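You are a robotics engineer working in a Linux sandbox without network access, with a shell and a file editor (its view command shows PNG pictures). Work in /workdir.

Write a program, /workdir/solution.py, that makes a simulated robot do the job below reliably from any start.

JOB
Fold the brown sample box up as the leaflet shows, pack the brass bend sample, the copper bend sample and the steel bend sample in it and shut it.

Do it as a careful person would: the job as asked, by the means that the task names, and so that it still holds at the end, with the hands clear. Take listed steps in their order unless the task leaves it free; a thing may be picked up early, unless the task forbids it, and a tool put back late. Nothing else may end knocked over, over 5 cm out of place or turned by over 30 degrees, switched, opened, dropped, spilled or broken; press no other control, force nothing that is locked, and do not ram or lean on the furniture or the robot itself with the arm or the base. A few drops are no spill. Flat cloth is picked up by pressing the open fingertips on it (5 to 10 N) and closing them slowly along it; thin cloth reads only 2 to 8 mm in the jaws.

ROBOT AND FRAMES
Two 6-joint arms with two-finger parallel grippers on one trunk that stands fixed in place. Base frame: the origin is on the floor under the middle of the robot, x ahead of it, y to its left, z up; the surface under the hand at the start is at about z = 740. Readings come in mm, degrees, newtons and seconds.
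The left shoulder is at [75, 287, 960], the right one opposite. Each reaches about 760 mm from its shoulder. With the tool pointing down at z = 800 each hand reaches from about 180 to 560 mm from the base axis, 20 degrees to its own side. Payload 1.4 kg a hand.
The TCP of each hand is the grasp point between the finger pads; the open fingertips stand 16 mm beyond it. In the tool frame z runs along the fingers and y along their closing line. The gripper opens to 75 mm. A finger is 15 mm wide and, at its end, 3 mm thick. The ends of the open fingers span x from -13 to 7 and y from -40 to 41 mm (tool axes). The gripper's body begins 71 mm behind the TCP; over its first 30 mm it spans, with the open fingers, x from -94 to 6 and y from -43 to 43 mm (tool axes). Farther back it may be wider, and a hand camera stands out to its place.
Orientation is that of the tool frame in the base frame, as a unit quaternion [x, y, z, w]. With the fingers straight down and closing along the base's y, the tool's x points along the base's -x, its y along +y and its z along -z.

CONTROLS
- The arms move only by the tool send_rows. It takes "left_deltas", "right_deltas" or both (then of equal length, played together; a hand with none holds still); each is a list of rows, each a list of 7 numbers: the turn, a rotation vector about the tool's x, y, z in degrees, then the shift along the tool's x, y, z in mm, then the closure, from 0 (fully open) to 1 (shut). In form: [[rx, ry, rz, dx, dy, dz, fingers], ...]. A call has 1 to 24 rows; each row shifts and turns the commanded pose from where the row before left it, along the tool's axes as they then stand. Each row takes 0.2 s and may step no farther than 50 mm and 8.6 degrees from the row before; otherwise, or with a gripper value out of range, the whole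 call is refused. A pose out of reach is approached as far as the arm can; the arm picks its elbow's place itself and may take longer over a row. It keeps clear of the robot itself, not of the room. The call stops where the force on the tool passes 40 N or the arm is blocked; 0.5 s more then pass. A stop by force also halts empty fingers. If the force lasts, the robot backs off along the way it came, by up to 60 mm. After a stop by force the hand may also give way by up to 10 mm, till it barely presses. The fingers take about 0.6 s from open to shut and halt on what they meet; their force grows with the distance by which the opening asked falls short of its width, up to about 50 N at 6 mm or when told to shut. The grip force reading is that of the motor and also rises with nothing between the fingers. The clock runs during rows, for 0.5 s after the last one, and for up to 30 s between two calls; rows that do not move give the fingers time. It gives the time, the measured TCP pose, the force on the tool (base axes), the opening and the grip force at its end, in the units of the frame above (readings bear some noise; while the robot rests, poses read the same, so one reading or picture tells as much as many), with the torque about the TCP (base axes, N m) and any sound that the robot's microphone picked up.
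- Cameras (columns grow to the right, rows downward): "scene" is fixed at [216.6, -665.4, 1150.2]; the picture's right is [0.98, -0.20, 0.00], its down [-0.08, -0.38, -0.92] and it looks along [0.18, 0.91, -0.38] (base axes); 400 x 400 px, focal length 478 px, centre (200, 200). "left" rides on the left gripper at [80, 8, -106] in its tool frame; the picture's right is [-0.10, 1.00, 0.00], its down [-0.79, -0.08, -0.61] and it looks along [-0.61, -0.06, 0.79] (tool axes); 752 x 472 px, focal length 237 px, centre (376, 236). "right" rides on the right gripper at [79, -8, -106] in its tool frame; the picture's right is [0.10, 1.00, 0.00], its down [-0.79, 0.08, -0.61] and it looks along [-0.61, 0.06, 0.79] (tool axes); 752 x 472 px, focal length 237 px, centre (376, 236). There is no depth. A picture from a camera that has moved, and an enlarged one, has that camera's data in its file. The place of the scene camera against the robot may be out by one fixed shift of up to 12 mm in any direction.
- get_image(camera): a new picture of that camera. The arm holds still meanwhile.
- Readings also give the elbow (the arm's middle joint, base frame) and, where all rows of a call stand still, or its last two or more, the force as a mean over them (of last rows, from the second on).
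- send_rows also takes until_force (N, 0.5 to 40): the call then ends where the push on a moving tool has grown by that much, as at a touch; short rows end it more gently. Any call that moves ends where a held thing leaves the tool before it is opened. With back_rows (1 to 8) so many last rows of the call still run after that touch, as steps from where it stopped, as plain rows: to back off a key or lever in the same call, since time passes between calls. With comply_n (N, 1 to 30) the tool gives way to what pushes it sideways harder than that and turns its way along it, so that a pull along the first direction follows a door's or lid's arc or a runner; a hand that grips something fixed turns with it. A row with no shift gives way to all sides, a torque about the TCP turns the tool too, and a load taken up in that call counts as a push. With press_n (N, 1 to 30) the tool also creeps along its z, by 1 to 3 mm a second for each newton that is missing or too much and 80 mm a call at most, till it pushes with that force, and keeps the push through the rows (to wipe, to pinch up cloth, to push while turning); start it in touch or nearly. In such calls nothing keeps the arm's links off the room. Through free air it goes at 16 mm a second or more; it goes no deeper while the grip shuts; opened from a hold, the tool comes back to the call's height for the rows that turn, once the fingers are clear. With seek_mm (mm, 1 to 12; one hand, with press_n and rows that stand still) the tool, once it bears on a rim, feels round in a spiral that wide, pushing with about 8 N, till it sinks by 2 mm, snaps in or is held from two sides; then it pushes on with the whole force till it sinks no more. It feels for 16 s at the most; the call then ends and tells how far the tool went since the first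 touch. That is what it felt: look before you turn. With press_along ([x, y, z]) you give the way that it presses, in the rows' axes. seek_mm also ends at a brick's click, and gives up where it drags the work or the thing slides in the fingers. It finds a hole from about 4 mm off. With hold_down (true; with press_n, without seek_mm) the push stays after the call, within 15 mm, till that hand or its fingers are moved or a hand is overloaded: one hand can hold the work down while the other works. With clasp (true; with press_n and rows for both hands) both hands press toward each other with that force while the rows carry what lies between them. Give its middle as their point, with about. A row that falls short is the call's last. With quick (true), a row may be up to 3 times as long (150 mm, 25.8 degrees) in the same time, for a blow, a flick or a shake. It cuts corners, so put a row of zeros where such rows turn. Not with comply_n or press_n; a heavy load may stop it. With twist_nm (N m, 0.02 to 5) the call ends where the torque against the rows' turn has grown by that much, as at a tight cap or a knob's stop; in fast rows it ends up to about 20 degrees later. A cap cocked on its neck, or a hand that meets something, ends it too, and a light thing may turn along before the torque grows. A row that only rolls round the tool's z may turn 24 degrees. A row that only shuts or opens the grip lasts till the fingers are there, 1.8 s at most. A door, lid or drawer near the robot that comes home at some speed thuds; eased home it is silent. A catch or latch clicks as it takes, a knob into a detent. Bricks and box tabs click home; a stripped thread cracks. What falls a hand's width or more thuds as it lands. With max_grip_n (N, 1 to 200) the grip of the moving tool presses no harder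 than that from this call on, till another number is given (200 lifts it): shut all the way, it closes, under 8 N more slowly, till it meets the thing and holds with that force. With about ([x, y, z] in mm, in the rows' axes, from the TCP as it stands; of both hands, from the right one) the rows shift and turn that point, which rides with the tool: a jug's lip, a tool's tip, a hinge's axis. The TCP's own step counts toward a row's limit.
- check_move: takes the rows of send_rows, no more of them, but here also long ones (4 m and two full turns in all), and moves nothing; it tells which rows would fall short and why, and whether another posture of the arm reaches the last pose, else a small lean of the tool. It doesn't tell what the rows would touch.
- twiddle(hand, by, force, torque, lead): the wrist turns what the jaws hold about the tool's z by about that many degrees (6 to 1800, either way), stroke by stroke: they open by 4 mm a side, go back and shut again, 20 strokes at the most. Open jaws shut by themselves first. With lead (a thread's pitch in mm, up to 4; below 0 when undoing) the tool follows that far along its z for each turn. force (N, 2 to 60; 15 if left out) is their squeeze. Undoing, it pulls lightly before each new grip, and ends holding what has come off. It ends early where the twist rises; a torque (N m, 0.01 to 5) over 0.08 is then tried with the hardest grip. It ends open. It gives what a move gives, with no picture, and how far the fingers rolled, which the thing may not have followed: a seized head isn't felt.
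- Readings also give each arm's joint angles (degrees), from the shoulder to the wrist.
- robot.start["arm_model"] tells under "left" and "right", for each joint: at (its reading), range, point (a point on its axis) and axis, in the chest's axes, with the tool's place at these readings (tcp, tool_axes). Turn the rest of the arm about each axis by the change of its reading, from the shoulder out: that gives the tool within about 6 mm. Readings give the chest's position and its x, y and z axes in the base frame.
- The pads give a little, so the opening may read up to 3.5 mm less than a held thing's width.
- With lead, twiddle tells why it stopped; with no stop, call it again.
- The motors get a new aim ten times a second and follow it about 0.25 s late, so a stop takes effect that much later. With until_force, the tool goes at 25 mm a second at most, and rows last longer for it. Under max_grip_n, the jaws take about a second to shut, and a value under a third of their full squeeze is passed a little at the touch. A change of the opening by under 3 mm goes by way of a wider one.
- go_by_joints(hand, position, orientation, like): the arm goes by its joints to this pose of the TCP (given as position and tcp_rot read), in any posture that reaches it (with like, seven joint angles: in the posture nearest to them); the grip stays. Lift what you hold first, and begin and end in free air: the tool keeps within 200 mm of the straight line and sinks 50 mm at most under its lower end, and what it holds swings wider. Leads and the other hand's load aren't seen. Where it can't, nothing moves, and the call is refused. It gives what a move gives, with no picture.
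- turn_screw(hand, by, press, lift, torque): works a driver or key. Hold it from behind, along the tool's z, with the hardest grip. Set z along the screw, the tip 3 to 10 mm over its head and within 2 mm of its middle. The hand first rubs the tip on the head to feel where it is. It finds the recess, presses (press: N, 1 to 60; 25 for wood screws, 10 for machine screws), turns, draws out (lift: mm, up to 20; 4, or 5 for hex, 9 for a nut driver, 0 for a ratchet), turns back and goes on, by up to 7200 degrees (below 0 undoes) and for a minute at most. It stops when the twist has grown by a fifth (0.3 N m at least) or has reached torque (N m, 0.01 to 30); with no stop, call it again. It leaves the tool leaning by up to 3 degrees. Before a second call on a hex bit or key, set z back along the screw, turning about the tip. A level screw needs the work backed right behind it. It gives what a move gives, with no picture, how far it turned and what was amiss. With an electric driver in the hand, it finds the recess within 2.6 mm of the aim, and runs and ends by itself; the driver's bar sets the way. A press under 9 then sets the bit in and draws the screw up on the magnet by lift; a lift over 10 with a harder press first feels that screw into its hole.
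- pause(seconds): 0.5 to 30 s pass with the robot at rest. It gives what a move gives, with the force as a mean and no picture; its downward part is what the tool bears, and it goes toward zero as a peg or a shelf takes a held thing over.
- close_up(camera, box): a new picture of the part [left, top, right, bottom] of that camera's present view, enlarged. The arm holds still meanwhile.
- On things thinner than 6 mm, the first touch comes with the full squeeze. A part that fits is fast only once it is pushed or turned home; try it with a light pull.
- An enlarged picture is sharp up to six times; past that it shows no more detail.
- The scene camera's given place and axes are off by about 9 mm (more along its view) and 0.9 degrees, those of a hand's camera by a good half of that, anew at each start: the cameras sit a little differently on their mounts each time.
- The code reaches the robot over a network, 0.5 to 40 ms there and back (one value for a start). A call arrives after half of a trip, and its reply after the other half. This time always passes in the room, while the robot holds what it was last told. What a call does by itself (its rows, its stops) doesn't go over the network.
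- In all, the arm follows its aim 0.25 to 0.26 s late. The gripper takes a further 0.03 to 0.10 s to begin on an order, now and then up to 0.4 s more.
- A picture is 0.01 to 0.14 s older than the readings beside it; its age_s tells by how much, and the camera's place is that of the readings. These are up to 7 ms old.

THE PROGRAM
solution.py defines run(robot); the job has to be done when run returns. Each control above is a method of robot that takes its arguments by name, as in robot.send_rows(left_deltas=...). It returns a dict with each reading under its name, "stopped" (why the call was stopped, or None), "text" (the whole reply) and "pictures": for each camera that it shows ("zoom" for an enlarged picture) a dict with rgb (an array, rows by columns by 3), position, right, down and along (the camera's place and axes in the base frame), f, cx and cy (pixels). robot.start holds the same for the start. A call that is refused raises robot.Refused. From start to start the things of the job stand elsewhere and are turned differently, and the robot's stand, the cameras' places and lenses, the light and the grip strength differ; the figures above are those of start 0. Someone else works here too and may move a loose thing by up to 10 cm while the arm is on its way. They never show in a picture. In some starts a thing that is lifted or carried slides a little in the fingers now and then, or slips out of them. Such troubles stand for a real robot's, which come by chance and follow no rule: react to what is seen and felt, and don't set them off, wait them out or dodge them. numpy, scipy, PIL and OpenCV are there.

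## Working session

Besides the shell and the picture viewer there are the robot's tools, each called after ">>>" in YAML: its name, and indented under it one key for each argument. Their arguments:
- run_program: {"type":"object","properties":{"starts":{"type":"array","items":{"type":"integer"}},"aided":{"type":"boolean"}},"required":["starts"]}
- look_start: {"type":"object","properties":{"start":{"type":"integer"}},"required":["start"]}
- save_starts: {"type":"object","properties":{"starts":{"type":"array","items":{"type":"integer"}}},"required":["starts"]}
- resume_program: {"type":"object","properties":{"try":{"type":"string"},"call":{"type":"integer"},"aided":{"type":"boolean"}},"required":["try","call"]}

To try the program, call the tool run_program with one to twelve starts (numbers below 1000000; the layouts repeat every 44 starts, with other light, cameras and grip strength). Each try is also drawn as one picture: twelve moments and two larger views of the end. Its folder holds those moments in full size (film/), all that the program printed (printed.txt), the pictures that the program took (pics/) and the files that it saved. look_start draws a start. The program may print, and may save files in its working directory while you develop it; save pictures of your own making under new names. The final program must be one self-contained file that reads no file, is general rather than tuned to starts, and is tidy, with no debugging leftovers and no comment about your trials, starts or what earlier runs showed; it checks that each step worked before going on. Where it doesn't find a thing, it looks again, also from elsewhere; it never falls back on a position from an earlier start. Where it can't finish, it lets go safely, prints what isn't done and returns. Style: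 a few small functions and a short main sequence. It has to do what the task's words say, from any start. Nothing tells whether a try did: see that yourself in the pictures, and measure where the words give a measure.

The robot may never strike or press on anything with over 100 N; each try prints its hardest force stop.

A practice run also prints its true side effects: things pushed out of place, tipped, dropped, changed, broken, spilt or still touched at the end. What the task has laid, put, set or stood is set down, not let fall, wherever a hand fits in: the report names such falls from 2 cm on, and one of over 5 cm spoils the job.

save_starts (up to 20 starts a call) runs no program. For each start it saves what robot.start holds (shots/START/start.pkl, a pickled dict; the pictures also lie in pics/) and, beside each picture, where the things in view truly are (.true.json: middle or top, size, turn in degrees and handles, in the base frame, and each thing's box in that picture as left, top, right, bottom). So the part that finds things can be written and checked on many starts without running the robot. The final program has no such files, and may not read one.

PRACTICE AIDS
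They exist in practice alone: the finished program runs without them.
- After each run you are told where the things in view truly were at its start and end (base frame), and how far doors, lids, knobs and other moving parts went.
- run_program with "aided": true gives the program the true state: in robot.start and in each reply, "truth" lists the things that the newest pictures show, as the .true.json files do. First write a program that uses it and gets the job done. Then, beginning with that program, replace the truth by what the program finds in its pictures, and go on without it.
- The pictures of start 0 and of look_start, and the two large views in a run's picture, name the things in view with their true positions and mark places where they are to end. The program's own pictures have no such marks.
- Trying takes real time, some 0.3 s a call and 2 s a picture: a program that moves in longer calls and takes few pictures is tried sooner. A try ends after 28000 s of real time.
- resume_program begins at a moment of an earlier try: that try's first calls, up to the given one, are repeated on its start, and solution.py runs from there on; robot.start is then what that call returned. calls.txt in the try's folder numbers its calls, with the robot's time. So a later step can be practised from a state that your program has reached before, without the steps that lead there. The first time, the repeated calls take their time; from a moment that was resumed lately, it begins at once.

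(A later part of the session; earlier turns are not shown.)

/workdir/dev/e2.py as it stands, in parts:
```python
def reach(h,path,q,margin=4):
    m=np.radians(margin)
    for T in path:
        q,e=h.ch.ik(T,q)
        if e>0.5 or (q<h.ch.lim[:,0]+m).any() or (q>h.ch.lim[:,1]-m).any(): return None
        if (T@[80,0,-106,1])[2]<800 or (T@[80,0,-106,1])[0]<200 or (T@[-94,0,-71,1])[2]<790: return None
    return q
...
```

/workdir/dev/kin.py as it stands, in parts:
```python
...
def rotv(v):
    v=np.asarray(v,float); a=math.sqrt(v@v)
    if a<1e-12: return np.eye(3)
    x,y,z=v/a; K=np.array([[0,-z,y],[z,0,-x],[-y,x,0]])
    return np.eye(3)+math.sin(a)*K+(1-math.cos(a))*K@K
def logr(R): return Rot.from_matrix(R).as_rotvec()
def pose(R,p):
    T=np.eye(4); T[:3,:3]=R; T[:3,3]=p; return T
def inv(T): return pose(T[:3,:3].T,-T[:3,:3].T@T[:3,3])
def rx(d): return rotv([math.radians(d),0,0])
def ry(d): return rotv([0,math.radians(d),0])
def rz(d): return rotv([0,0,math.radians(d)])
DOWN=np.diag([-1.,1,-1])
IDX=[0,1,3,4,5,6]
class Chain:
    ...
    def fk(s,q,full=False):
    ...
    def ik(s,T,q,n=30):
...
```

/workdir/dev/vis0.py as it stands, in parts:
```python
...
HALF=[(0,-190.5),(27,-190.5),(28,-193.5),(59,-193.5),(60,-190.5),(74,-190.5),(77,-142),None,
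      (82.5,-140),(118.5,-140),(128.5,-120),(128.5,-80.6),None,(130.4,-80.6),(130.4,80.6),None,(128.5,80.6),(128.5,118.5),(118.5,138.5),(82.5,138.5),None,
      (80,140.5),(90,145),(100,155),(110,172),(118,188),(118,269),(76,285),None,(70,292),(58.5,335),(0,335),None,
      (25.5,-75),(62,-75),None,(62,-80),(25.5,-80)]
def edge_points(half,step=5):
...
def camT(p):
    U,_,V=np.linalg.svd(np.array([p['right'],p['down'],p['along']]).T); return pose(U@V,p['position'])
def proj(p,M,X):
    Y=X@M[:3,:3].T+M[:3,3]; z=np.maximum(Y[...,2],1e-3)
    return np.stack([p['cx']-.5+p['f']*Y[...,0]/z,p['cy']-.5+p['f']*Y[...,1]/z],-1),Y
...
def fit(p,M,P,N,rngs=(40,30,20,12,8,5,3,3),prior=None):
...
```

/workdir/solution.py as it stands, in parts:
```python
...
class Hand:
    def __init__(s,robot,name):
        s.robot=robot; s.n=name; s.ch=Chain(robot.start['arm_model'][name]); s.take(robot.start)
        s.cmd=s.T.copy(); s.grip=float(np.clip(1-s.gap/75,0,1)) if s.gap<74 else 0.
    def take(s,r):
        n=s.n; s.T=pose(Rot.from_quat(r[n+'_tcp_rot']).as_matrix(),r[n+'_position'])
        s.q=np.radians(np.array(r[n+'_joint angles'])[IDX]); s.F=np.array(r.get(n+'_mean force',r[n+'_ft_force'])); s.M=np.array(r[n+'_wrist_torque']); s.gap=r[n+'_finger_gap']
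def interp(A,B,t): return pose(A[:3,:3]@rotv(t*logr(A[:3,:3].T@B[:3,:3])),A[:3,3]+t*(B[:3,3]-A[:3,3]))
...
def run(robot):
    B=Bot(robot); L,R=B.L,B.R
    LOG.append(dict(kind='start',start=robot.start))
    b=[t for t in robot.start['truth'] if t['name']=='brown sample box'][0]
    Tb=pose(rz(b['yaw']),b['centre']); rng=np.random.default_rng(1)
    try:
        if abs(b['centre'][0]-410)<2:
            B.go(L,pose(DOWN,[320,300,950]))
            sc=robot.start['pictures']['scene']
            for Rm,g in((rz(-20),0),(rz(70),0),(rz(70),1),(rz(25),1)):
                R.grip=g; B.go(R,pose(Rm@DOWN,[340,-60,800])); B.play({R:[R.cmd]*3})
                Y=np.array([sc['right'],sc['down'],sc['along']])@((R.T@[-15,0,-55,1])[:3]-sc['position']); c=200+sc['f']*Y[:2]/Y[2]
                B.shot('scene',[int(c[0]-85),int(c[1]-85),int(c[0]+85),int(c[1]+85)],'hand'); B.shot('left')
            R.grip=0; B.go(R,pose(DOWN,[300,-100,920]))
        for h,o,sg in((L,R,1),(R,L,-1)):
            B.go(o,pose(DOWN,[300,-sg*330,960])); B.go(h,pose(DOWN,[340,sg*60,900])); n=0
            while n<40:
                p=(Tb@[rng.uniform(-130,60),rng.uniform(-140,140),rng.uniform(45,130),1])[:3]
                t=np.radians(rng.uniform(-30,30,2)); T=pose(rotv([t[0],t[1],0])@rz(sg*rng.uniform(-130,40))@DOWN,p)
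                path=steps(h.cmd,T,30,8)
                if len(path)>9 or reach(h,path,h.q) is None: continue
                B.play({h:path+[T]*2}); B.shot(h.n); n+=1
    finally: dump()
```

```bash
cd /workdir; cat > /tmp/c.py <<'E'
import pickle,sys
exec(open('dev/kin.py').read())
np.set_printoptions(precision=2,suppress=True,linewidth=200)
for run in('start13','start1'):
  am,Tb,DD=pickle.load(open('/tmp/cal_%s.pkl'%run,'rb'))
  for h in('left','right'):
    ch=Chain(am[h]); D=[d for d in DD if d['h']==h][-38:]
    E=[];S=[];TAU=[];G=[]
    for d in D:
        qc,e=ch.ik(d['cmd'],d['q']); qm,_=ch.ik(d['T'],d['q']); F,J,Pj,A=ch.fk(d['q'],True)
        E.append(np.degrees(qc-qm)); S.append(np.tanh((d['q']-d['qprev'])/0.02))
        TAU.append(J[:3].T@np.array(d['F'])/1000+J[3:].T@np.array(d['Mo']))
        G.append([np.cross(A[j],(F@[-44,0,-100,1])[:3]-Pj[j])[2]/300 for j in range(6)])
    E,S,TAU,G=map(np.array,(E,S,TAU,G))
    print(run,h)
    for j in range(6):
        A=np.c_[np.ones(len(E)),S[:,j],G[:,j]*(0<j<5),S[:,j]*abs(G[:,j])*(0<j<5)]; c=np.linalg.lstsq(A,E[:,j],rcond=1e-3)[0]
        A2=np.c_[np.ones(len(E)),E[:,j]]; c2=np.linalg.lstsq(A2,TAU[:,j],rcond=None)[0]
        print(' J%d'%(j+1),'off,fric,g,fric*g',c,'res %.2f'%(E[:,j]-A@c).std(),' tau=a+b*e',c2,'kp %.0f'%(c2[1]*57.3),'res %.2f'%(TAU[:,j]-A2@c2).std(), 'mean|g| %.2f'%abs(G[:,j]).mean())
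E
python3 /tmp/c.py
```

```text
start13 left
 J1 off,fric,g,fric*g [-0.06  0.22  0.    0.  ] res 0.18  tau=a+b*e [-0.02 -0.15] kp -9 res 0.21 mean|g| 0.00
 J2 off,fric,g,fric*g [-0.49  0.93 -0.51  0.13] res 0.49  tau=a+b*e [0.08 0.22] kp 12 res 0.23 mean|g| 1.23
 J3 off,fric,g,fric*g [-0.    0.18  0.47  0.89] res 0.41  tau=a+b*e [-0.15 -1.01] kp -58 res 0.42 mean|g| 0.75
 J4 off,fric,g,fric*g [ 0.16  0.58 -1.15  1.35] res 0.49  tau=a+b*e [0.06 0.78] kp 45 res 0.45 mean|g| 0.09
 J5 off,fric,g,fric*g [0.14 0.73 0.12 2.37] res 0.28  tau=a+b*e [ 0.01 -0.05] kp -3 res 0.08 mean|g| 0.05
 J6 off,fric,g,fric*g [-0.06  0.73  0.    0.  ] res 0.37  tau=a+b*e [-0.01 -0.06] kp -4 res 0.09 mean|g| 0.00
start13 right
 J1 off,fric,g,fric*g [0.68 0.17 0.   0.  ] res 0.81  tau=a+b*e [ 0.08 -0.08] kp -4 res 0.33 mean|g| 0.00
 J2 off,fric,g,fric*g [ 7.8  -0.44  3.5   1.66] res 2.78  tau=a+b*e [0.03 0.07] kp 4 res 0.40 mean|g| 1.49
 J3 off,fric,g,fric*g [-27.53 -21.84 -26.52  26.47] res 4.35  tau=a+b*e [-0.2 -0.1] kp -6 res 1.09 mean|g| 0.88
 J4 off,fric,g,fric*g [0.14 0.8  5.36 2.35] res 2.50  tau=a+b*e [0.22 0.12] kp 7 res 0.91 mean|g| 0.12
 J5 off,fric,g,fric*g [ 0.99  0.16 -4.04 15.1 ] res 1.27  tau=a+b*e [ 0.02 -0.  ] kp -0 res 0.10 mean|g| 0.04
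 J6 off,fric,g,fric*g [-2.4   0.52  0.    0.  ] res 2.08  tau=a+b*e [-0.02  0.  ] kp 0 res 0.13 mean|g| 0.00
start1 left
 J1 off,fric,g,fric*g [-0.12  0.67  0.    0.  ] res 1.30  tau=a+b*e [ 0.   -0.02] kp -1 res 0.21 mean|g| 0.00
 J2 off,fric,g,fric*g [6.76 0.45 6.28 0.85] res 1.64  tau=a+b*e [0.09 0.  ] kp 0 res 0.29 mean|g| 1.04
 J3 off,fric,g,fric*g [-3.15  0.37 -6.48 -0.71] res 3.46  tau=a+b*e [ 0.18 -0.02] kp -1 res 0.91 mean|g| 0.69
 J4 off,fric,g,fric*g [-0.33  0.61 -3.12  4.45] res 2.60  tau=a+b*e [0.14 0.04] kp 2 res 0.61 mean|g| 0.09
 J5 off,fric,g,fric*g [-0.51 -0.57 -6.91 21.42] res 1.78  tau=a+b*e [-0.02 -0.01] kp -0 res 0.10 mean|g| 0.05
 J6 off,fric,g,fric*g [3.84 1.85 0.   0.  ] res 4.78  tau=a+b*e [ 0.03 -0.01] kp -0 res 0.10 mean|g| 0.00
start1 right
 J1 off,fric,g,fric*g [0.32 0.17 0.   0.  ] res 1.08  tau=a+b*e [ 0.01 -0.03] kp -2 res 0.38 mean|g| 0.00
 J2 off,fric,g,fric*g [ 0.3  -1.75  0.65  2.14] res 1.14  tau=a+b*e [0.26 0.11] kp 6 res 0.44 mean|g| 1.53
 J3 off,fric,g,fric*g [-1.33 -5.95 -2.04  7.52] res 1.64  tau=a+b*e [ 0.28 -0.26] kp -15 res 1.04 mean|g| 0.87
 J4 off,fric,g,fric*g [-0.11 -0.02  0.27  5.51] res 0.97  tau=a+b*e [0.2  0.21] kp 12 res 0.91 mean|g| 0.11
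 J5 off,fric,g,fric*g [-0.48  0.71 -5.94  5.74] res 0.81  tau=a+b*e [ 0.   -0.02] kp -1 res 0.14 mean|g| 0.06
 J6 off,fric,g,fric*g [-0.31  0.69  0.    0.  ] res 0.78  tau=a+b*e [-0.   -0.02] kp -1 res 0.11 mean|g| 0.00
```

```bash
cd /workdir; cat > /tmp/c.py <<'E'
import pickle,sys
exec(open('dev/kin.py').read())
np.set_printoptions(precision=1,suppress=True,linewidth=200)
for run in('start13','start1'):
  L=pickle.load(open('runs/006_%s/log.pkl'%run,'rb'))
  for e in L:
    if e['kind']!='move': continue
    for k,v in e['r'].items():
        if 'reach' in k or 'note' in k:
            h=k.split()[0]; T=pose(Rot.from_quat(e['r'][h+'_tcp_rot']).as_matrix(),e['r'][h+'_position']); c=e['cmd'+h[0].upper()]
            print(run,e['r']['clock'],h,v,np.array(e['r'][h+'_joint angles'])[IDX],T[:3,3],T[:3,3]-c[:3,3])
  print(set(k for e in L if 'r' in e for k in e['r'] if not k.startswith(('left_','right_'))))
E
python3 /tmp/c.py
```

```text
start13 168.0 right row 8 (row 8: the arm would meet the other arm; short by 23.0 mm and 6.0 degrees) [ 61.4  60.7  51.5  39.6  85.9 -15.4] [335.5 205.8 819.5] [ -7.7 -27.3   8.7]
{'stopped', 'truth', 'chest axes', 'clock', "left joints allow a turn about the tool's z of", "right joints allow a turn about the tool's z of", 'chest position', 'right hand out of reach, approached as far as the arm can'}
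start1 58.7 left row 5 (row 5: the arm would meet the robot's body; short by 3.0 mm and 1.0 degrees) [ 56.1  22.  124.   42.8 110.3 -68.5] [283.1 140.7 824.1] [ 7.  -5.  -2.3]
start1 59.5 left row 1 (row 1: the arm would meet the robot's body; short by 9.0 mm and 5.0 degrees) [ 56.1  22.5 123.4  45.5 110.7 -67.2] [279.  147.4 827.1] [20.6  4.2 11.3]
start1 183.9 right row 4 (row 4: the arm would meet the robot's body; short by 12.0 mm and 2.0 degrees) [ 74.   51.8  70.1  42.  110.  -51. ] [283.6 157.5 827.8] [ 39.  -11.8 -17.3]
{"left joints allow a turn about the tool's z of", 'left hand out of reach, approached as far as the arm can', 'stopped', 'chest axes', 'clock', 'truth', "right joints allow a turn about the tool's z of", 'chest position', 'right hand out of reach, approached as far as the arm can'}
```

```bash
cd /workdir
cat > /tmp/a.py <<'E'
import pickle,sys
exec(open('dev/kin.py').read()); exec(open('dev/vis0.py').read())
ims=[]
for s,h in((0,'left'),(1,'left'),(8,'right'),(17,'left')):
    st=pickle.load(open(f'shots/{s}/start.pkl','rb')); p=st['pictures'][h]
    T=pose(Rot.from_quat(st[h+'_tcp_rot']).as_matrix(),st[h+'_position']); M=inv(camT(p))@T
    im=cv2.resize(p['rgb'][180:290,280:480],None,fx=4,fy=4,interpolation=cv2.INTER_CUBIC); im=(255*(im/255)**.7).astype(np.uint8)
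    for sg in(1,-1):
        X=np.array([[6,37.5*sg,16],[6,40*sg,16],[-6,37.5*sg,16],[6,37.5*sg,-4],[6,44.5*sg,-4],[-24,37.5*sg,-4]]); x,_=proj(p,M,X)
        for a in x: cv2.circle(im,(int((a[0]-280+.5)*4),int((a[1]-180+.5)*4)),2,(255,0,0),-1)
    ims.append(im)
cv2.imwrite('/tmp/m.png',np.vstack([np.hstack(ims[:2]),np.hstack(ims[2:])])[...,::-1])
E
python3 /tmp/a.py
```

```text
(no output)
```

View /tmp/m.png

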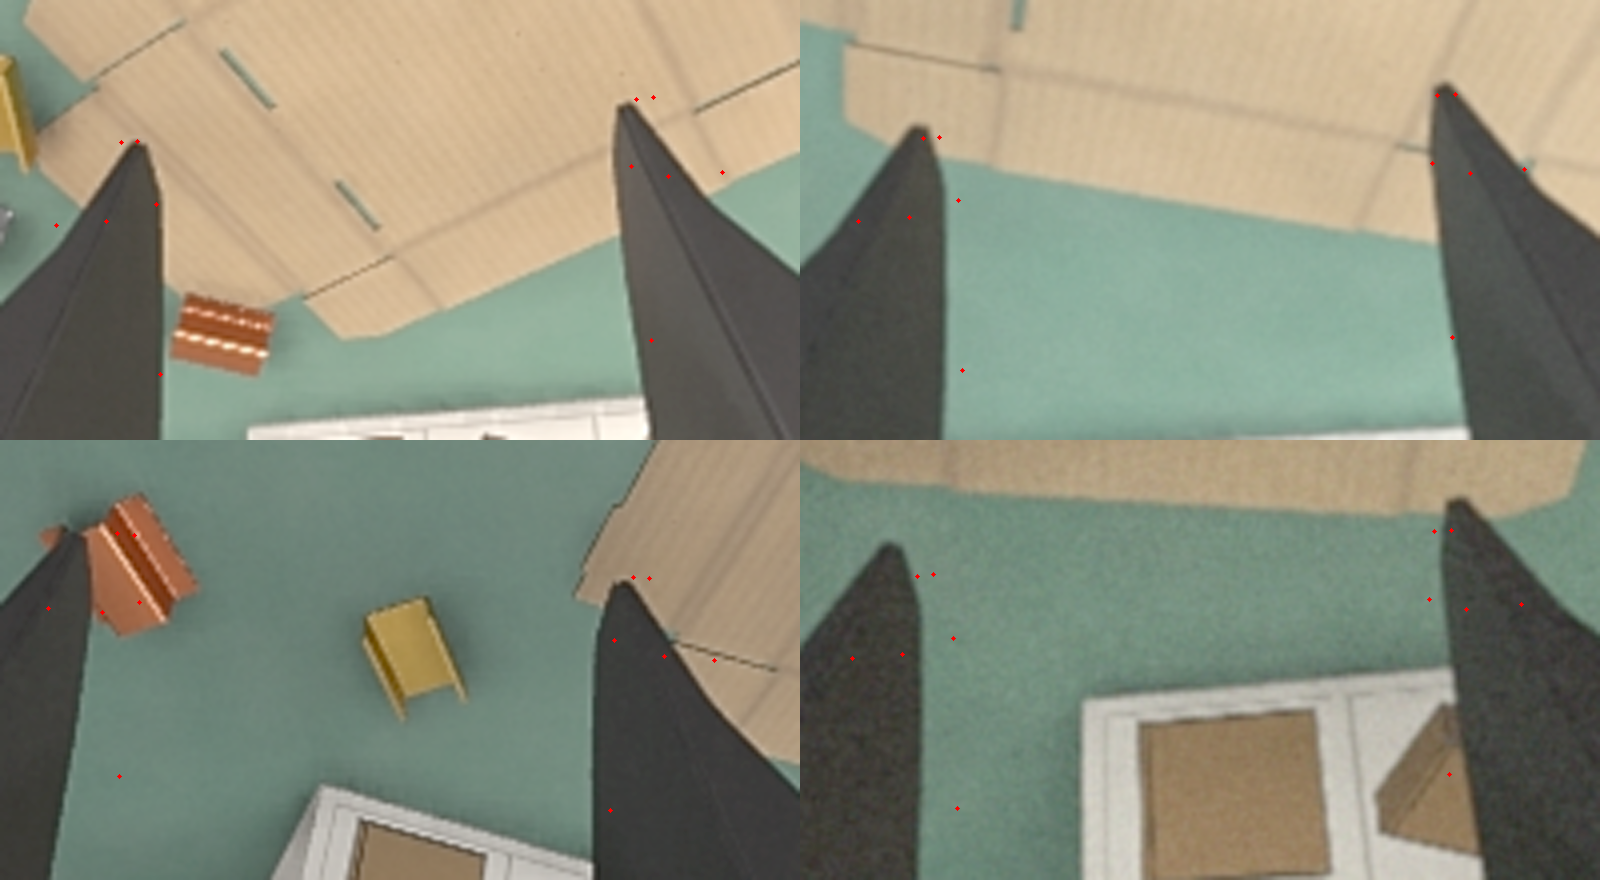

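```bash
cd /workdir; cat > dev/vis1.py <<'E'
def find_tips(pics,guess):
    """pixel of both open fingertips; the brightest of several pictures leaves only the fingers dark"""
    lum=np.max([p['rgb'][...,:2].max(2) for p in pics],0).astype(np.float32); out=[]
    for gx,gy in guess:
        x0,y0=int(gx)-30,int(gy)-25; c=cv2.GaussianBlur(lum[y0:y0+60,x0:x0+60],(0,0),0.5)
        c=cv2.resize(c,None,fx=5,fy=5,interpolation=cv2.INTER_CUBIC)
        dark=np.percentile(c[-40:],15); lev=(dark+np.percentile(c[:100],30))/2
        for _ in range(2):
            n,lab=cv2.connectedComponents((c<lev).astype(np.uint8)); k=np.bincount(lab[-1],minlength=2)[1:].argmax()+1
            ys,xs=np.nonzero(lab==k); top=ys.min(); x=xs[ys<top+8].mean()
            lev=(np.median(c[top+25:top+35,int(x)-3:int(x)+4])+np.median(c[max(0,top-25):max(1,top-12),int(x)-10:int(x)+11]))/2
        out.append([x0+(x+.5)/5-.5,y0+top/5-.5])
    return np.array(out)
E
cat > /tmp/a.py <<'E'
import pickle,sys
exec(open('dev/kin.py').read()); exec(open('dev/vis0.py').read()); exec(open('dev/vis1.py').read())
from scipy.optimize import least_squares
np.set_printoptions(precision=1,suppress=True,linewidth=200)
X=np.array([[6,-38.7,16],[6,38.7,16]]); O={'left':[],'right':[]}
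for s in range(20):
  st=pickle.load(open(f'shots/{s}/start.pkl','rb'))
  for h in O:
    p=st['pictures'][h]; T=pose(Rot.from_quat(st[h+'_tcp_rot']).as_matrix(),st[h+'_position']); M=inv(camT(p))@T
    t=find_tips([p],proj(p,M,X)[0])
    r=least_squares(lambda d:(proj(p,M,X-d)[0]-t).ravel(),np.zeros(3))
    O[h].append(np.r_[r.x,np.abs(r.fun).max()])
    if s in(1,13): print(s,h,'tool',r.x,'cam',M[:3,:3]@r.x)
for h in O: a=np.array(O[h]); print(h,np.median(a,0),a.mean(0),a.std(0)); print(a.T)
E
python3 /tmp/a.py
```

```text
1 left tool [-3.2  0.8  1.7] cam [1.1 1.4 3.2]
1 right tool [-5.8  5.   5.8] cam [4.4 1.4 8.4]
13 left tool [ 2.3 -1.9 -2.1] cam [-2.1 -0.4 -3. ]
13 right tool [-13.4   9.5  17. ] cam [ 8.2  0.9 22.2]
left [ 0.9  0.8 -0.2  0.5] [0.1 1.2 0.7 0.4] [5.  2.3 6.3 0.2]
[[  3.8  -3.2   4.3   0.2   1.8   6.3   1.6   6.3  -1.8  -3.5   7.3 -10.2   4.2   2.3   2.7  -0.4  -0.1 -10.5  -1.2  -7.3]
 [  1.1   0.8  -1.6   4.8  -1.1   3.8   4.3   3.8   0.7   5.4   2.5   0.8  -1.1  -1.9   1.8  -2.7   2.6   0.4   0.4  -1.5]
 [ -5.9   1.7  -1.1  -0.6  -8.   -5.    4.7 -10.5  11.7   5.1  -9.7   7.1   6.6  -2.1   0.3  -1.   -0.9   8.5   5.4   8.6]
 [  0.3   0.2   0.3   0.5   0.    0.4   0.7   0.5   0.7   0.2   0.5   0.6   0.1   0.3   0.7   0.1   0.6   0.7   0.2   0.7]]
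right [-5.6  4.4  5.5  0.9] [-6.6  3.8  7.   3. ] [ 9.4  4.4 12.2  4. ]
[[-14.3  -5.8 -20.1  -5.  -20.5 -15.7  16.3   0.3  -4.9  -4.4 -10.8 -11.1 -14.9 -13.4   5.5 -15.5  -0.7   5.4   3.9  -5.3]
 [  8.7   5.    4.2  -2.4   5.8   7.9   9.6  -3.5   2.1  -2.    2.6   8.1   8.2   9.5   4.5   8.   -1.   -3.5   1.5   2.5]
 [ 17.7   5.8  16.9   4.5  22.5  17.2 -29.4   5.2  -6.4   3.1  -2.9  15.8  20.6  17.   -2.1  22.1  -0.6  -0.4   4.    9.7]
 [ 12.9   0.1   6.9   0.    2.5   3.    0.9   0.2  13.3   0.2   7.9   3.8   0.7   0.8   2.    0.7   0.3   0.3   2.3   0.5]]
numpy/_core/fromnumeric.py:3860: RuntimeWarning: Mean of empty slice.
  return _methods._mean(a, axis=axis, dtype=dtype,
numpy/_core/_methods.py:144: RuntimeWarning: invalid value encountered in divide
  ret = ret.dtype.type(ret / rcount)
```

```bash
cd /workdir; cat > dev/core.py <<'E'
import pickle
LOG=[]
TABLE=740.
LAG=np.radians([.22,1.05,.85,.7,.85,.73])
ERR_MEAN=np.r_[np.zeros(6),-.4,-.1,-2,-2.5,np.zeros(11)]
ERR_SD=np.r_[1,1.5,1.5,2.5,2,3, .5,.5,.7,1, 10,5,6, .5,1, 5,5,5,.6,.6,.6]
NE=len(ERR_SD)
TIPS=np.array([[6,-39.4,16],[6,39.4,16]])
def at(T,p): return T[:3,:3]@np.asarray(p,float)+T[:3,3]
def twist(A,B): return np.r_[A[:3,3]-B[:3,3],logr(A[:3,:3]@B[:3,:3].T)]
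def interp(A,B,t,pivot=(0,0,0)):
    R=A[:3,:3]@rotv(t*logr(A[:3,:3].T@B[:3,:3])); return pose(R,(1-t)*at(A,pivot)+t*at(B,pivot)-R@pivot)
def steps(A,B,mm=30,deg=7,pivot=(0,0,16)):
    d=twist(A,B); n=max(1,int(np.ceil(max(np.linalg.norm(at(A,pivot)-at(B,pivot))/mm,np.degrees(np.linalg.norm(d[3:]))/deg))))
    return [interp(A,B,(i+1)/n,np.array(pivot,float)) for i in range(n)]
class Arm:
    def __init__(s,start,name):
        s.n=name; s.ch=Chain(start['arm_model'][name]); s.err=ERR_MEAN.copy(); s.take(start)
        s.mount=inv(s.read)@camT(start['pictures'][name])
        s.cmd=s.read.copy(); s.qd=s.q.copy(); s.lead=np.zeros(6); s.bias=np.zeros(6); s.grip=0.; s.goal=s.T
    def take(s,r):
        n=s.n; s.read=pose(Rot.from_quat(r[n+'_tcp_rot']).as_matrix(),r[n+'_position'])
        s.q=s.ch.ik(s.read,np.radians(np.array(r[n+'_joint angles'])[IDX]))[0]
        s.F=np.array(r.get(n+'_mean force',r[n+'_ft_force'])); s.gap=r[n+'_finger_gap']
    def true(s,q,e=None):
        e=s.err if e is None else e
        F,_,P,A=s.ch.fk(q,True); g=np.cross(A,at(F,[-44,0,-100])-P)[:,2]/300
        T=s.ch.fk(q+np.radians(e[:6]+np.r_[0,e[6:10],0]*g)); b=s.ch.p[0]; R=rotv(np.radians([e[13],e[14],0]))
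        return pose(R,b+e[10:13]-R@b)@T
    def eye(s,e=None):
        e=s.err if e is None else e
        return s.mount@pose(rotv(np.radians(e[18:21])),e[15:18])
    @property
    def T(s): return s.true(s.q)
    def solve(s,T,q):
        for _ in range(2): q,e=s.ch.ik(T@inv(s.true(q))@s.ch.fk(q),q)
        return q,e
class Bot:
    def __init__(s,robot):
        s.robot=robot; s.last=robot.start; s.L=Arm(robot.start,'left'); s.R=Arm(robot.start,'right')
        s.box=np.zeros(3); s.cov=np.diag(np.r_[ERR_SD,ERR_SD,15,15,4]**2); s.pics={'left':[],'right':[]}
    def Tb(s,b=None):
        b=s.box if b is None else b
        return pose(rz(b[2]),[b[0],b[1],TABLE])
    def loosen(s,mm,deg): s.cov[-3:,-3:]+=np.diag([mm,mm,deg])**2
    def update(s,h,resid,noise):
        """resid(err, box) -> measurement minus model"""
        idx=np.r_[np.arange(NE)+(0 if h is s.L else NE),2*NE+np.arange(3)]
        x0=np.r_[s.L.err,s.R.err,s.box]; x=x0.copy()
        for _ in range(2):
            y=x[idx]; r=resid(y[:NE],y[NE:]); H=np.zeros((len(r),len(x)))
            for k,i in enumerate(idx):
                y2=y.copy(); y2[k]+=.01; H[:,i]=(r-resid(y2[:NE],y2[NE:]))/.01
            Hq=H[:,idx[:6]]; S=H@s.cov@H.T+noise+Hq@Hq.T*.12**2; K=s.cov@H.T@np.linalg.inv(S); inn=r+H@(x-x0); x=x0+K@inn
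        s.cov-=K@S@K.T; s.L.err,s.R.err,s.box=x[:NE],x[NE:2*NE],x[2*NE:]
        return math.sqrt(inn@np.linalg.solve(S,inn))
    def look(s,h,P,N,rngs=(30,20,12,8,5,3,3)):
        p=s.shot(h.n)['pictures'][h.n]; s.pics[h.n].append(p); q=h.q
        model=lambda e,b:inv(h.true(q,e)@h.eye(e))@s.Tb(b)
        M0=model(h.err,s.box); M,z,n,ok,r=fit(p,M0,P,N,rngs); good=ok&(abs(r)<1.2)
        x,Y=proj(p,M,P[good]); n=n[good]
        J=np.stack([n[:,0],n[:,1],-(n*Y[:,:2]).sum(1)/Y[:,2]],1)*p['f']/Y[:,2:]; J=np.hstack([J,np.cross(Y,J)])
        noise=np.linalg.inv(J.T@J/1.0**2+np.diag([1e-3]*3+[1]*3))
        def resid(e,b): D=M@inv(model(e,b)); return np.r_[D[:3,3],logr(D[:3,:3])]
        d=(inv(M)@inv(h.eye()))[:3,3]-(inv(s.Tb())@h.T)[:3,3]
        z=s.update(h,resid,noise); print('look',h.n,good.sum(),ok.sum(),'tcp innov',d.round(1),'z %.1f'%z,'box',s.box.round(1))
    def tips(s,h):
        p=s.pics[h.n][-1]; t=find_tips(s.pics[h.n],proj(p,inv(h.mount),TIPS)[0])
        z=s.update(h,lambda e,b:(t-proj(p,inv(h.eye(e)),TIPS)[0]).ravel(),np.eye(4)*.4**2); print('tips',h.n,'z %.1f'%z,h.err[15:].round(1))
    def send(s,plans,**kw):
        n=max(len(p) for p in plans.values())
        for i in range(0,n,24):
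            args={}
            for h,p in plans.items():
                rows=[]
                for k in range(i,min(n,i+24)):
                    qc,g=p[min(k,len(p)-1)]; T=h.ch.fk(qc); D=inv(h.cmd)@T; rv=np.degrees(logr(D[:3,:3])); t=D[:3,3]
                    c=min(1,8.5/(np.linalg.norm(rv)+1e-9),49/(np.linalg.norm(t)+1e-9)); rv=rv*c; t=t*c
                    rows.append([*rv.tolist(),*t.tolist(),float(g)]); h.cmd=h.cmd@pose(rotv(np.radians(rv)),t)
                args[h.n+'_deltas']=rows
            r=s.robot.send_rows(**args,**kw); s.L.take(r); s.R.take(r); s.last=r
            LOG.append(dict(kind='move',r={k:v for k,v in r.items() if k not in('pictures','text')},cmdL=s.L.cmd.copy(),cmdR=s.R.cmd.copy(),TL=s.L.T,TR=s.R.T,box=s.box.copy()))
            odd=[(k,v) for k,v in r.items() if not k.startswith(('left_','right_','chest','clock','text','truth','pictures')) and 'allow' not in k and v]
            if odd: print('!!',r['clock'],odd)
            if r['stopped']: return r
        return r
    def play(s,paths,hold=0,**kw):
        plans={}
        for h,path in paths.items():
            plan=[]
            for T in path:
                if isinstance(T,tuple): T,h.grip=T
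                q,e=h.solve(T,h.qd)
                if e>1: print('IK fail',h.n,e,np.degrees(q).round())
                h.lead=np.clip(h.lead+(q-h.qd)/np.radians(.25),-1,1); h.qd=q; h.goal=T
                plan.append((q+h.lead*LAG*.9+h.bias,h.grip))
            plans[h]=plan+plan[-1:]*hold
        return s.send(plans,**kw)
    def go(s,h,T,mm=30,deg=7,hold=0,**kw): return s.play({h:steps(h.goal,T,mm,deg)},hold,**kw)
    def settle(s,h,tol=1.,n=3):
        for _ in range(n):
            if np.linalg.norm(at(h.T,[0,0,16])-at(h.goal,[0,0,16]))<tol: break
            h.qd=h.solve(h.goal,h.qd)[0]; e=h.qd-h.q; big=abs(e)>np.radians(.08); same=big&(e*h.lead>0)
            h.bias=np.clip(h.bias+np.where(same,e*.8,0),-.02,.02); h.lead=np.where(big&~same,np.sign(e),h.lead)
            s.send({h:[(h.qd+h.lead*LAG*.9+h.bias,h.grip)]*2})
    def shot(s,cam,box=None,tag=''):
        r=s.robot.get_image(camera=cam) if box is None else s.robot.close_up(camera=cam,box=box)
        LOG.append(dict(kind='pic',cam=cam,tag=tag,pic=r['pictures'][cam if box is None else 'zoom'],truth=r.get('truth'),r={k:v for k,v in s.last.items() if k not in('pictures','text')},TL=s.L.T,TR=s.R.T,box=s.box.copy(),eye={h.n:h.eye() for h in(s.L,s.R)}))
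        return r
    # ---- dev helpers
    def P(s,tip,yaw=0,roll=0,pitch=0,pt=(0,0,16)):
        """tool pose with tool point pt at box point tip; yaw about the vertical, then roll/pitch about the yawed tool axes"""
        R=rz(yaw)@DOWN@rx(roll)@ry(pitch); return s.Tb()@pose(R,np.array(tip,float)-R@np.array(pt,float))
    def where(s,h,pt=(0,0,16)): return at(inv(s.Tb())@h.T,pt).round(1)
    def peek(s,tag='',half=150,c=(0,0,30)):
        sc=s.robot.start['pictures']['scene']; x,Y=proj(sc,inv(camT(sc))@s.Tb(),np.array(c,float)); k=half*sc['f']/Y[2]
        b=[int(np.clip(v,0,400)) for v in(x[0]-k,x[1]-k,x[0]+k,x[1]+k)]
        t=s.shot('scene',b,tag).get('truth') or []
        ab=lambda n:''.join(w[0] for w in n[17:].split()).upper()
        print('%.0f'%s.last['clock'],tag,' '.join('%s=%.0f'%(ab(x['name']),x['now']) for x in t if 'now' in x and abs(x['now'])>1.5),[(x['centre'],x['yaw'],x['tilt']) for x in t if x['name']=='brown sample box'])
def dump(): pickle.dump(LOG,open('log.pkl','wb'))
def calibrate(B):
    L,R=B.L,B.R; P,N,_=edge_points(HALF)
    b=[t for t in B.robot.start['truth'] if t['name']=='brown sample box'][0]; B.box=np.array([*b['centre'][:2],b['yaw']])
    for h,o,sg in((L,R,1),(R,L,-1)):
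        B.play({o:steps(o.goal,pose(DOWN,[300,-sg*300,950]))})
        for tip,yaw,roll,pitch in(((-20,-40,130),0,0,10),((-30,-60,60),-sg*80,20,0),((-20,-30,60),-sg*80,-20,-10),((0,0,60),-sg*30,0,15)):
            B.go(h,B.P(tip,yaw,roll,pitch),hold=2); B.look(h,P,N)
        B.tips(h)
E
cat > dev/e3.py <<'E'
def run(robot):
    np.set_printoptions(precision=1,suppress=True,linewidth=200)
    B=Bot(robot); L,R=B.L,B.R; P,N,_=edge_points(HALF)
    try:
        calibrate(B)
        # touch tests
        for h,o,sg in((R,L,-1),):
            h.grip=1
            B.go(h,B.P((10,-50,15),60),hold=1); B.settle(h); print('above',B.where(h),h.F)
            for z in(9,6,4,2,0,-4,-8,-12):
                B.go(h,B.P((10,-50,z),60),hold=2); print(z,B.where(h),h.F)
        pt=(0,37.5,16)
        sp=lambda u,z,roll:B.P((u,20,z),-90,roll,0,(0,-37.5,16))
        B.go(L,sp(-140,60,-25)); B.go(L,sp(-140,12,-25),hold=1); B.settle(L); w=lambda:B.where(L,(0,-37.5,16)); print('above',w(),L.F,B.where(L,pt))
        for z in(6,3,0,-2): B.go(L,sp(-140,z,-25),hold=2); print(z,w(),L.F)
        B.peek('down')
        for u in(-132,-126,-120): B.go(L,sp(u,-1,-25),mm=3,hold=2); print(u,w(),L.F)
        B.peek('pushed'); B.shot('left')
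        for a in(10,20,30,45,60,75,90):
            r=41; B.go(L,sp(-79-r*np.cos(np.radians(a)),1+min(34,r*np.sin(np.radians(a))),-25),mm=3,hold=1); print(a,w(),L.F); B.peek('a%d'%a)
        B.shot('left')
        B.go(L,sp(-140,34,-25),mm=10); B.peek('released'); robot.pause(seconds=5); B.peek('later')
    finally: dump()
E
cat dev/kin.py dev/vis0.py dev/vis1.py dev/core.py dev/e3.py > solution.py; python3 - <<'E'
exec(open('/workdir/dev/kin.py').read())
R=rz(-90)@DOWN@rx(-25); print(R.round(2), R@[0,-37.5,16], R@[0,37.5,16])
E
```

```text
[[-0.    0.91  0.42]
 [ 1.    0.    0.  ]
 [ 0.    0.42 -0.91]] [-2.72246498e+01 -3.02254331e-15 -3.03491094e+01] [4.07484342e+01 4.52398499e-15 1.34726022e+00]
```

>>> run_program:
  starts: [13]
  aided: true

```text
start 13: the program ran to its end; ended at 76 s after 64 calls; force stops 0; side effects: none; picture: runs/007_start13/film.png
truly, at the start (base frame, mm): brown sample box middle [410.0, 108.0, 742.0], turned -9.0 degrees; brass bend sample middle [328.0, -221.0, 749.0], turned 119.0 degrees; brown sample box inside top [411.0, 110.0, 743.0], turned -9.0 degrees; copper bend sample middle [410.0, -242.0, 749.0], turned 131.0 degrees; steel bend sample middle [470.0, -155.0, 749.0], turned -16.0 degrees; brown sample box left front ear middle [289.0, 16.0, 742.0], turned to 0.0 degrees (shut 90.0, open 0.0); brown sample box left side middle [307.0, 125.0, 742.0], turned to -0.0 degrees (shut 90.0, open 0.0); brown sample box front wall middle [393.0, 0.0, 742.0], turned to 0.0 degrees (shut 90.0, open 0.0); brown sample box wall top middle [388.0, -29.0, 742.0], turned to 0.0 degrees (shut 90.0, open 0.0); brown sample box inner wall middle [383.0, -57.0, 742.0], turned to 0.0 degrees (shut 90.0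, open 0.0); brown sample box left back ear middle [325.0, 233.0, 742.0], turned to -0.0 degrees (shut 90.0, open 0.0); brown sample box back wall middle [428.0, 216.0, 742.0], turned to -0.1 degrees (shut 90.0, open 0.0); brown sample box right front ear middle [496.0, -17.0, 742.0], turned to 0.0 degrees (shut 90.0, open 0.0); brown sample box right side middle [514.0, 91.0, 742.0], turned to -0.0 degrees (shut 90.0, open 0.0); brown sample box left lid wing middle [353.0, 338.0, 741.0], turned to 0.0 degrees (shut 90.0, open 0.0); brown sample box right back ear middle [531.0, 199.0, 742.0], turned to -0.0 degrees (shut 90.0, open 0.0)
truly, at the end (base frame, mm): brown sample box middle [403.0, 128.0, 742.0], turned -11.0 degrees; brass bend sample middle [328.0, -221.0, 749.0], turned 119.0 degrees; brown sample box inside top [403.0, 130.0, 743.0], turned -11.0 degrees; copper bend sample middle [410.0, -242.0, 749.0], turned 131.0 degrees; steel bend sample middle [470.0, -155.0, 749.0], turned -16.0 degrees; brown sample box left side middle [300.0, 148.0, 741.0], turned to -0.0 degrees (shut 90.0, open 0.0); brown sample box left front ear middle [279.0, 40.0, 742.0], turned to 0.9 degrees (shut 90.0, open 0.0); brown sample box left back ear middle [321.0, 255.0, 742.0], turned to 0.1 degrees (shut 90.0, open 0.0); brown sample box front wall middle [382.0, 20.0, 742.0], turned to 0.0 degrees (shut 90.0, open 0.0); brown sample box back wall middle [424.0, 236.0, 742.0], turned to -0.0 degrees (shut 90.0, open 0.0); brown sample box wall top middle [377.0, -8.0, 742.0], turned to 0.2 degrees (shut 90.0, open 0.0); brown sample box inner wall middle [371.0, -36.0, 742.0], turned to 0.1 degrees (shut 90.0, open 0.0); brown sample box right side middle [506.0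, 108.0, 742.0], turned to 0.1 degrees (shut 90.0, open 0.0); brown sample box right front ear middle [485.0, 0.0, 742.0], turned to 0.8 degrees (shut 90.0, open 0.0); brown sample box left lid wing middle [352.0, 360.0, 742.0], turned to 0.0 degrees (shut 90.0, open 0.0); brown sample box right back ear middle [527.0, 215.0, 742.0], turned to 0.0 degrees (shut 90.0, open 0.0)
truly, parts that move: brown sample box left front ear turns from 90 (shut) to 0 (open) degrees: 0 at the start, 0 to 1.2 on the way, 0.9 at the end; brown sample box left side turns from 90 (shut) to 0 (open) degrees: -0 at the start, -0 to 0.2 on the way, -0 at the end; brown sample box front wall turns from 90 (shut) to 0 (open) degrees: 0 at the start, 0 to 0.5 on the way, 0 at the end; brown sample box wall top turns from 90 (shut) to 0 (open) degrees: 0 at the start, 0 to 0.2 on the way, 0.2 at the end; brown sample box inner wall turns from 90 (shut) to 0 (open) degrees: 0 at the start, 0 to 0.1 on the way, 0.1 at the end; brown sample box left back ear turns from 90 (shut) to 0 (open) degrees: -0 at the start, -0 to 0.2 on the way, 0.1 at the end; brown sample box back wall turns from 90 (shut) to 0 (open) degrees: -0.1 at the start, -0.1 to 0.1 on the way, -0 at the end; brown sample box right front ear turns from 90 (shut) to 0 (open) degrees: 0 at the start, 0 to 0.9 on the way, 0.8 at the end
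49122 [47. 91.  2. 86. 86. -3.]
!! 35.6 [('stops so far', 1)]
4 [ 15.8 -32.2 203.6] [-2.7 -3.3 -1. ]
IK fail right 18.862394439809258 [47. 91.  2. 86. 86. -3.]
!! 36.8 [('stops so far', 1)]
2 [ 15.8 -32.  203.5] [-2.4 -3.2 -0.7]
IK fail right 18.793669020327204 [47. 91.  2. 85. 86. -3.]
!! 37.9 [('stops so far', 1)]
0 [ 16.3 -31.1 202.5] [-2.5 -3.  -0.6]
IK fail right 18.676339318028226 [47. 92.  2. 85. 86. -3.]
!! 39.1 [('stops so far', 1)]
-4 [ 17.2 -29.7 199.5] [-2.5 -3.  -0.3]
IK fail right 18.5882787192274 [47. 92.  2. 85. 86. -3.]
!! 40.2 [('stops so far', 1)]
-8 [ 18.1 -28.7 196.1] [-2.4 -3.1 -0.1]
IK fail right 18.528431672465068 [47. 93.  2. 84. 86. -3.]
!! 41.4 [('stops so far', 1)]
-12 [ 19.1 -27.4 191.5] [-2.8 -3.  -0.2]
!! 45.0 [('stops so far', 1)]
!! 46.1 [('stops so far', 1)]
!! 47.0 [('stops so far', 1)]
!! 48.0 [('stops so far', 1)]
!! 48.9 [('stops so far', 1)]
above [-138.6   18.5   11.6] [ 0.6  1.1 -2. ] [-70.7  18.2  43.5]
!! 50.1 [('stops so far', 1)]
6 [-138.8   18.2    5.8] [-0.2  0.6  1.6]
!! 51.2 [('stops so far', 1)]
3 [-140.5   19.3    3. ] [0.1 0.1 1.5]
!! 52.4 [('stops so far', 1)]
0 [-140.2   19.6    1.8] [-0.9 -0.1  6.1]
!! 53.5 [('stops so far', 1)]
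-2 [-140.    20.1    1.6] [-2.4 -0.3  9.5]
54 down  [([385.0, 128.0, 741.0], -12.0, 0)]
!! 55.1 [('stops so far', 1)]
-132 [-134.7   20.9    1.5] [-4.8  0.9  9.2]
!! 56.4 [('stops so far', 1)]
-126 [-129.5   21.1    1.6] [-5.   1.7  8.2]
!! 58.0 [('stops so far', 1)]
-120 [-123.    21.1    2. ] [-4.5  1.8  6. ]
58 pushed  [([402.0, 128.0, 741.0], -11.0, 0)]
!! 59.6 [('stops so far', 1)]
10 [-119.4   17.7    8.1] [-1.2  0.2 -1.5]
60 a10  [([403.0, 128.0, 742.0], -11.0, 0)]
!! 61.0 [('stops so far', 1)]
20 [-117.4   16.7   15.5] [-0.6 -0.5 -3. ]
61 a20  [([403.0, 128.0, 742.0], -11.0, 0)]
!! 62.3 [('stops so far', 1)]
30 [-114.8   17.7   21.1] [-0.8 -0.3 -2. ]
62 a30  [([403.0, 128.0, 742.0], -11.0, 0)]
!! 63.9 [('stops so far', 1)]
45 [-108.6   17.6   30.3] [-1.5 -0.3 -3.1]
64 a45  [([403.0, 128.0, 742.0], -11.0, 0)]
!! 65.5 [('stops so far', 1)]
60 [-100.8   18.6   34.2] [-0.6  0.  -1.5]
66 a60  [([403.0, 128.0, 742.0], -11.0, 0)]
!! 67.1 [('stops so far', 1)]
75 [-89.7  18.3  34.9] [-1.9  2.4 -0.4]
67 a75  [([403.0, 128.0, 742.0], -11.0, 0)]
!! 68.7 [('stops so far', 1)]
90 [-79.8  17.3  35.5] [-2.3  2.4  0.4]
69 a90  [([403.0, 128.0, 742.0], -11.0, 0)]
!! 70.7 [('stops so far', 1)]
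71 released  [([403.0, 128.0, 742.0], -11.0, 0)]
71 later  [([403.0, 128.0, 742.0], -11.0, 0)]
```

```bash
cd /workdir; grep -v "stops so far" runs/007_start13/printed.txt | head -32 | cut -c1-250
```

```text
look left 254 259 tcp innov [-1.6  2.5  9.9] z 1.5 box [408.8 111.6  -9.5]
look left 107 107 tcp innov [3.3 8.  1. ] z 2.1 box [404.1 111.3  -9.3]
look left 105 105 tcp innov [-0.8  1.3 -0.9] z 1.1 box [403.2 111.4  -8.5]
look left 139 144 tcp innov [ 0.4 -1.7 -0.3] z 2.7 box [403.  112.9  -8.3]
tips left z 1.6 [-2.5 -0.6 -6.  -0.2  0.1 -0.2]
IK fail right 29.941154375491468 [41. 77.  2. 88. 83. 49.]
IK fail right 45.68626931769182 [43. 78.  2. 88. 82. 51.]
look right 208 212 tcp innov [-3.5 -1.5  3.8] z 1.5 box [403.3 108.9  -8.7]
IK fail right 38.69551343878987 [43. 79.  2. 88. 82. 46.]
IK fail right 37.586696497332674 [45. 79.  2. 88. 85. 41.]
IK fail right 35.3924282593346 [46. 80.  2. 88. 87. 36.]
IK fail right 32.087650404403604 [47. 80.  2. 88. 90. 32.]
IK fail right 27.535259688547598 [48. 81.  2. 88. 92. 27.]
IK fail right 21.37340745840945 [49. 81.  2. 88. 94. 22.]
IK fail right 12.908030724588956 [51. 82.  2. 88. 96. 17.]
IK fail right 5.252770557126325 [52. 84.  2. 88. 98. 12.]
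IK fail right 23.36467178899248 [ 53.  81.   7.  88. 100.   7.]
IK fail right 302.7002900986105 [ 54. 118.   2.  88. 102.   2.]
IK fail right 296.37628679254493 [ 56. 118.   2.  88. 104.  -3.]
IK fail right 290.12535325469804 [ 57. 118.   2.  88. 106.  -8.]
IK fail right 284.11688623356275 [ 58. 118.   2.  88. 107. -14.]
look right 112 113 tcp innov [-2.1  5.6  3.3] z 2.7 box [403.7 109.   -9.2]
IK fail right 292.70150897613667 [ 54. 118.   2.  88.  99. -17.]
IK fail right 300.29413407903945 [ 52. 118.   2.  88.  92. -19.]
IK fail right 304.67092729456965 [ 49. 118.   2.  88.  85. -20.]
IK fail right 305.8743782981604 [ 47. 118.   2.  88.  78. -22.]
IK fail right 304.0361575697673 [ 45. 118.   2.  88.  71. -24.]
IK fail right 299.38768775505673 [ 43. 118.   2.  88.  64. -26.]
look right 81 88 tcp innov [ 19.2 -14.8   4.5] z 9.9 box [397.6 107.1 -10. ]
IK fail right 314.82228491126006 [ 45. 118.   2.  88.  66. -20.]
IK fail right 316.5393735319373 [ 45. 118.   2.  88.  69. -14.]
IK fail right 318.09387589099094 [ 45. 118.   2.  88.  71.  -7.]
```

```bash
cd /workdir
cat > /tmp/a.py <<'E'
import pickle,sys,json
exec(open('dev/kin.py').read()); exec(open('dev/vis0.py').read())
P,N,S=edge_points(HALF); ims=[]
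for s in range(20):
    st=pickle.load(open(f'shots/{s}/start.pkl','rb'))
    T={t['name']:t for c in('scene','left','right') for t in json.load(open(f'shots/{s}/pics/000_{c}.true.json'))['things']}
    b=T['brown sample box']; Tb=pose(rz(b['yaw']),[*b['centre'][:2],740]); k=0.33
    out=None
    for c in('scene','left'):
        p=st['pictures'][c]; M=inv(camT(p))@Tb
        if c=='left': M=fit(p,M,P,N)[0]
        M=M@inv(Tb); K=np.array([[p['f'],0,p['cx']-.5],[0,p['f'],p['cy']-.5],[0,0,1]])
        A=np.array([[0,-1/k,900],[-1/k,0,750],[0,0,740.],[0,0,1]])
        im=cv2.warpPerspective(p['rgb'],K@M[:3]@A,(400,300),flags=cv2.INTER_LINEAR|cv2.WARP_INVERSE_MAP)
        out=im if out is None else np.where((im.max(2)>75)[...,None],im,out)
    out=out.copy()
    for x in(200,400,600): cv2.line(out,(0,int((900-x)*k)),(400,int((900-x)*k)),(255,255,0),1)
    cv2.line(out,(int(750*k),0),(int(750*k),300),(255,255,0),1)
    for sg in(1,-1): cv2.circle(out,(int((750-sg*300)*k),int(840*k)),int(520*k),(255,0,0),1)
    cv2.putText(out,str(s),(4,16),0,.6,(255,255,255),2); ims.append(out)
cv2.imwrite('/tmp/m.png',np.vstack([np.hstack(ims[i:i+5]) for i in range(0,20,5)])[...,::-1])
E
python3 /tmp/a.py
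```

```text
(no output)
```

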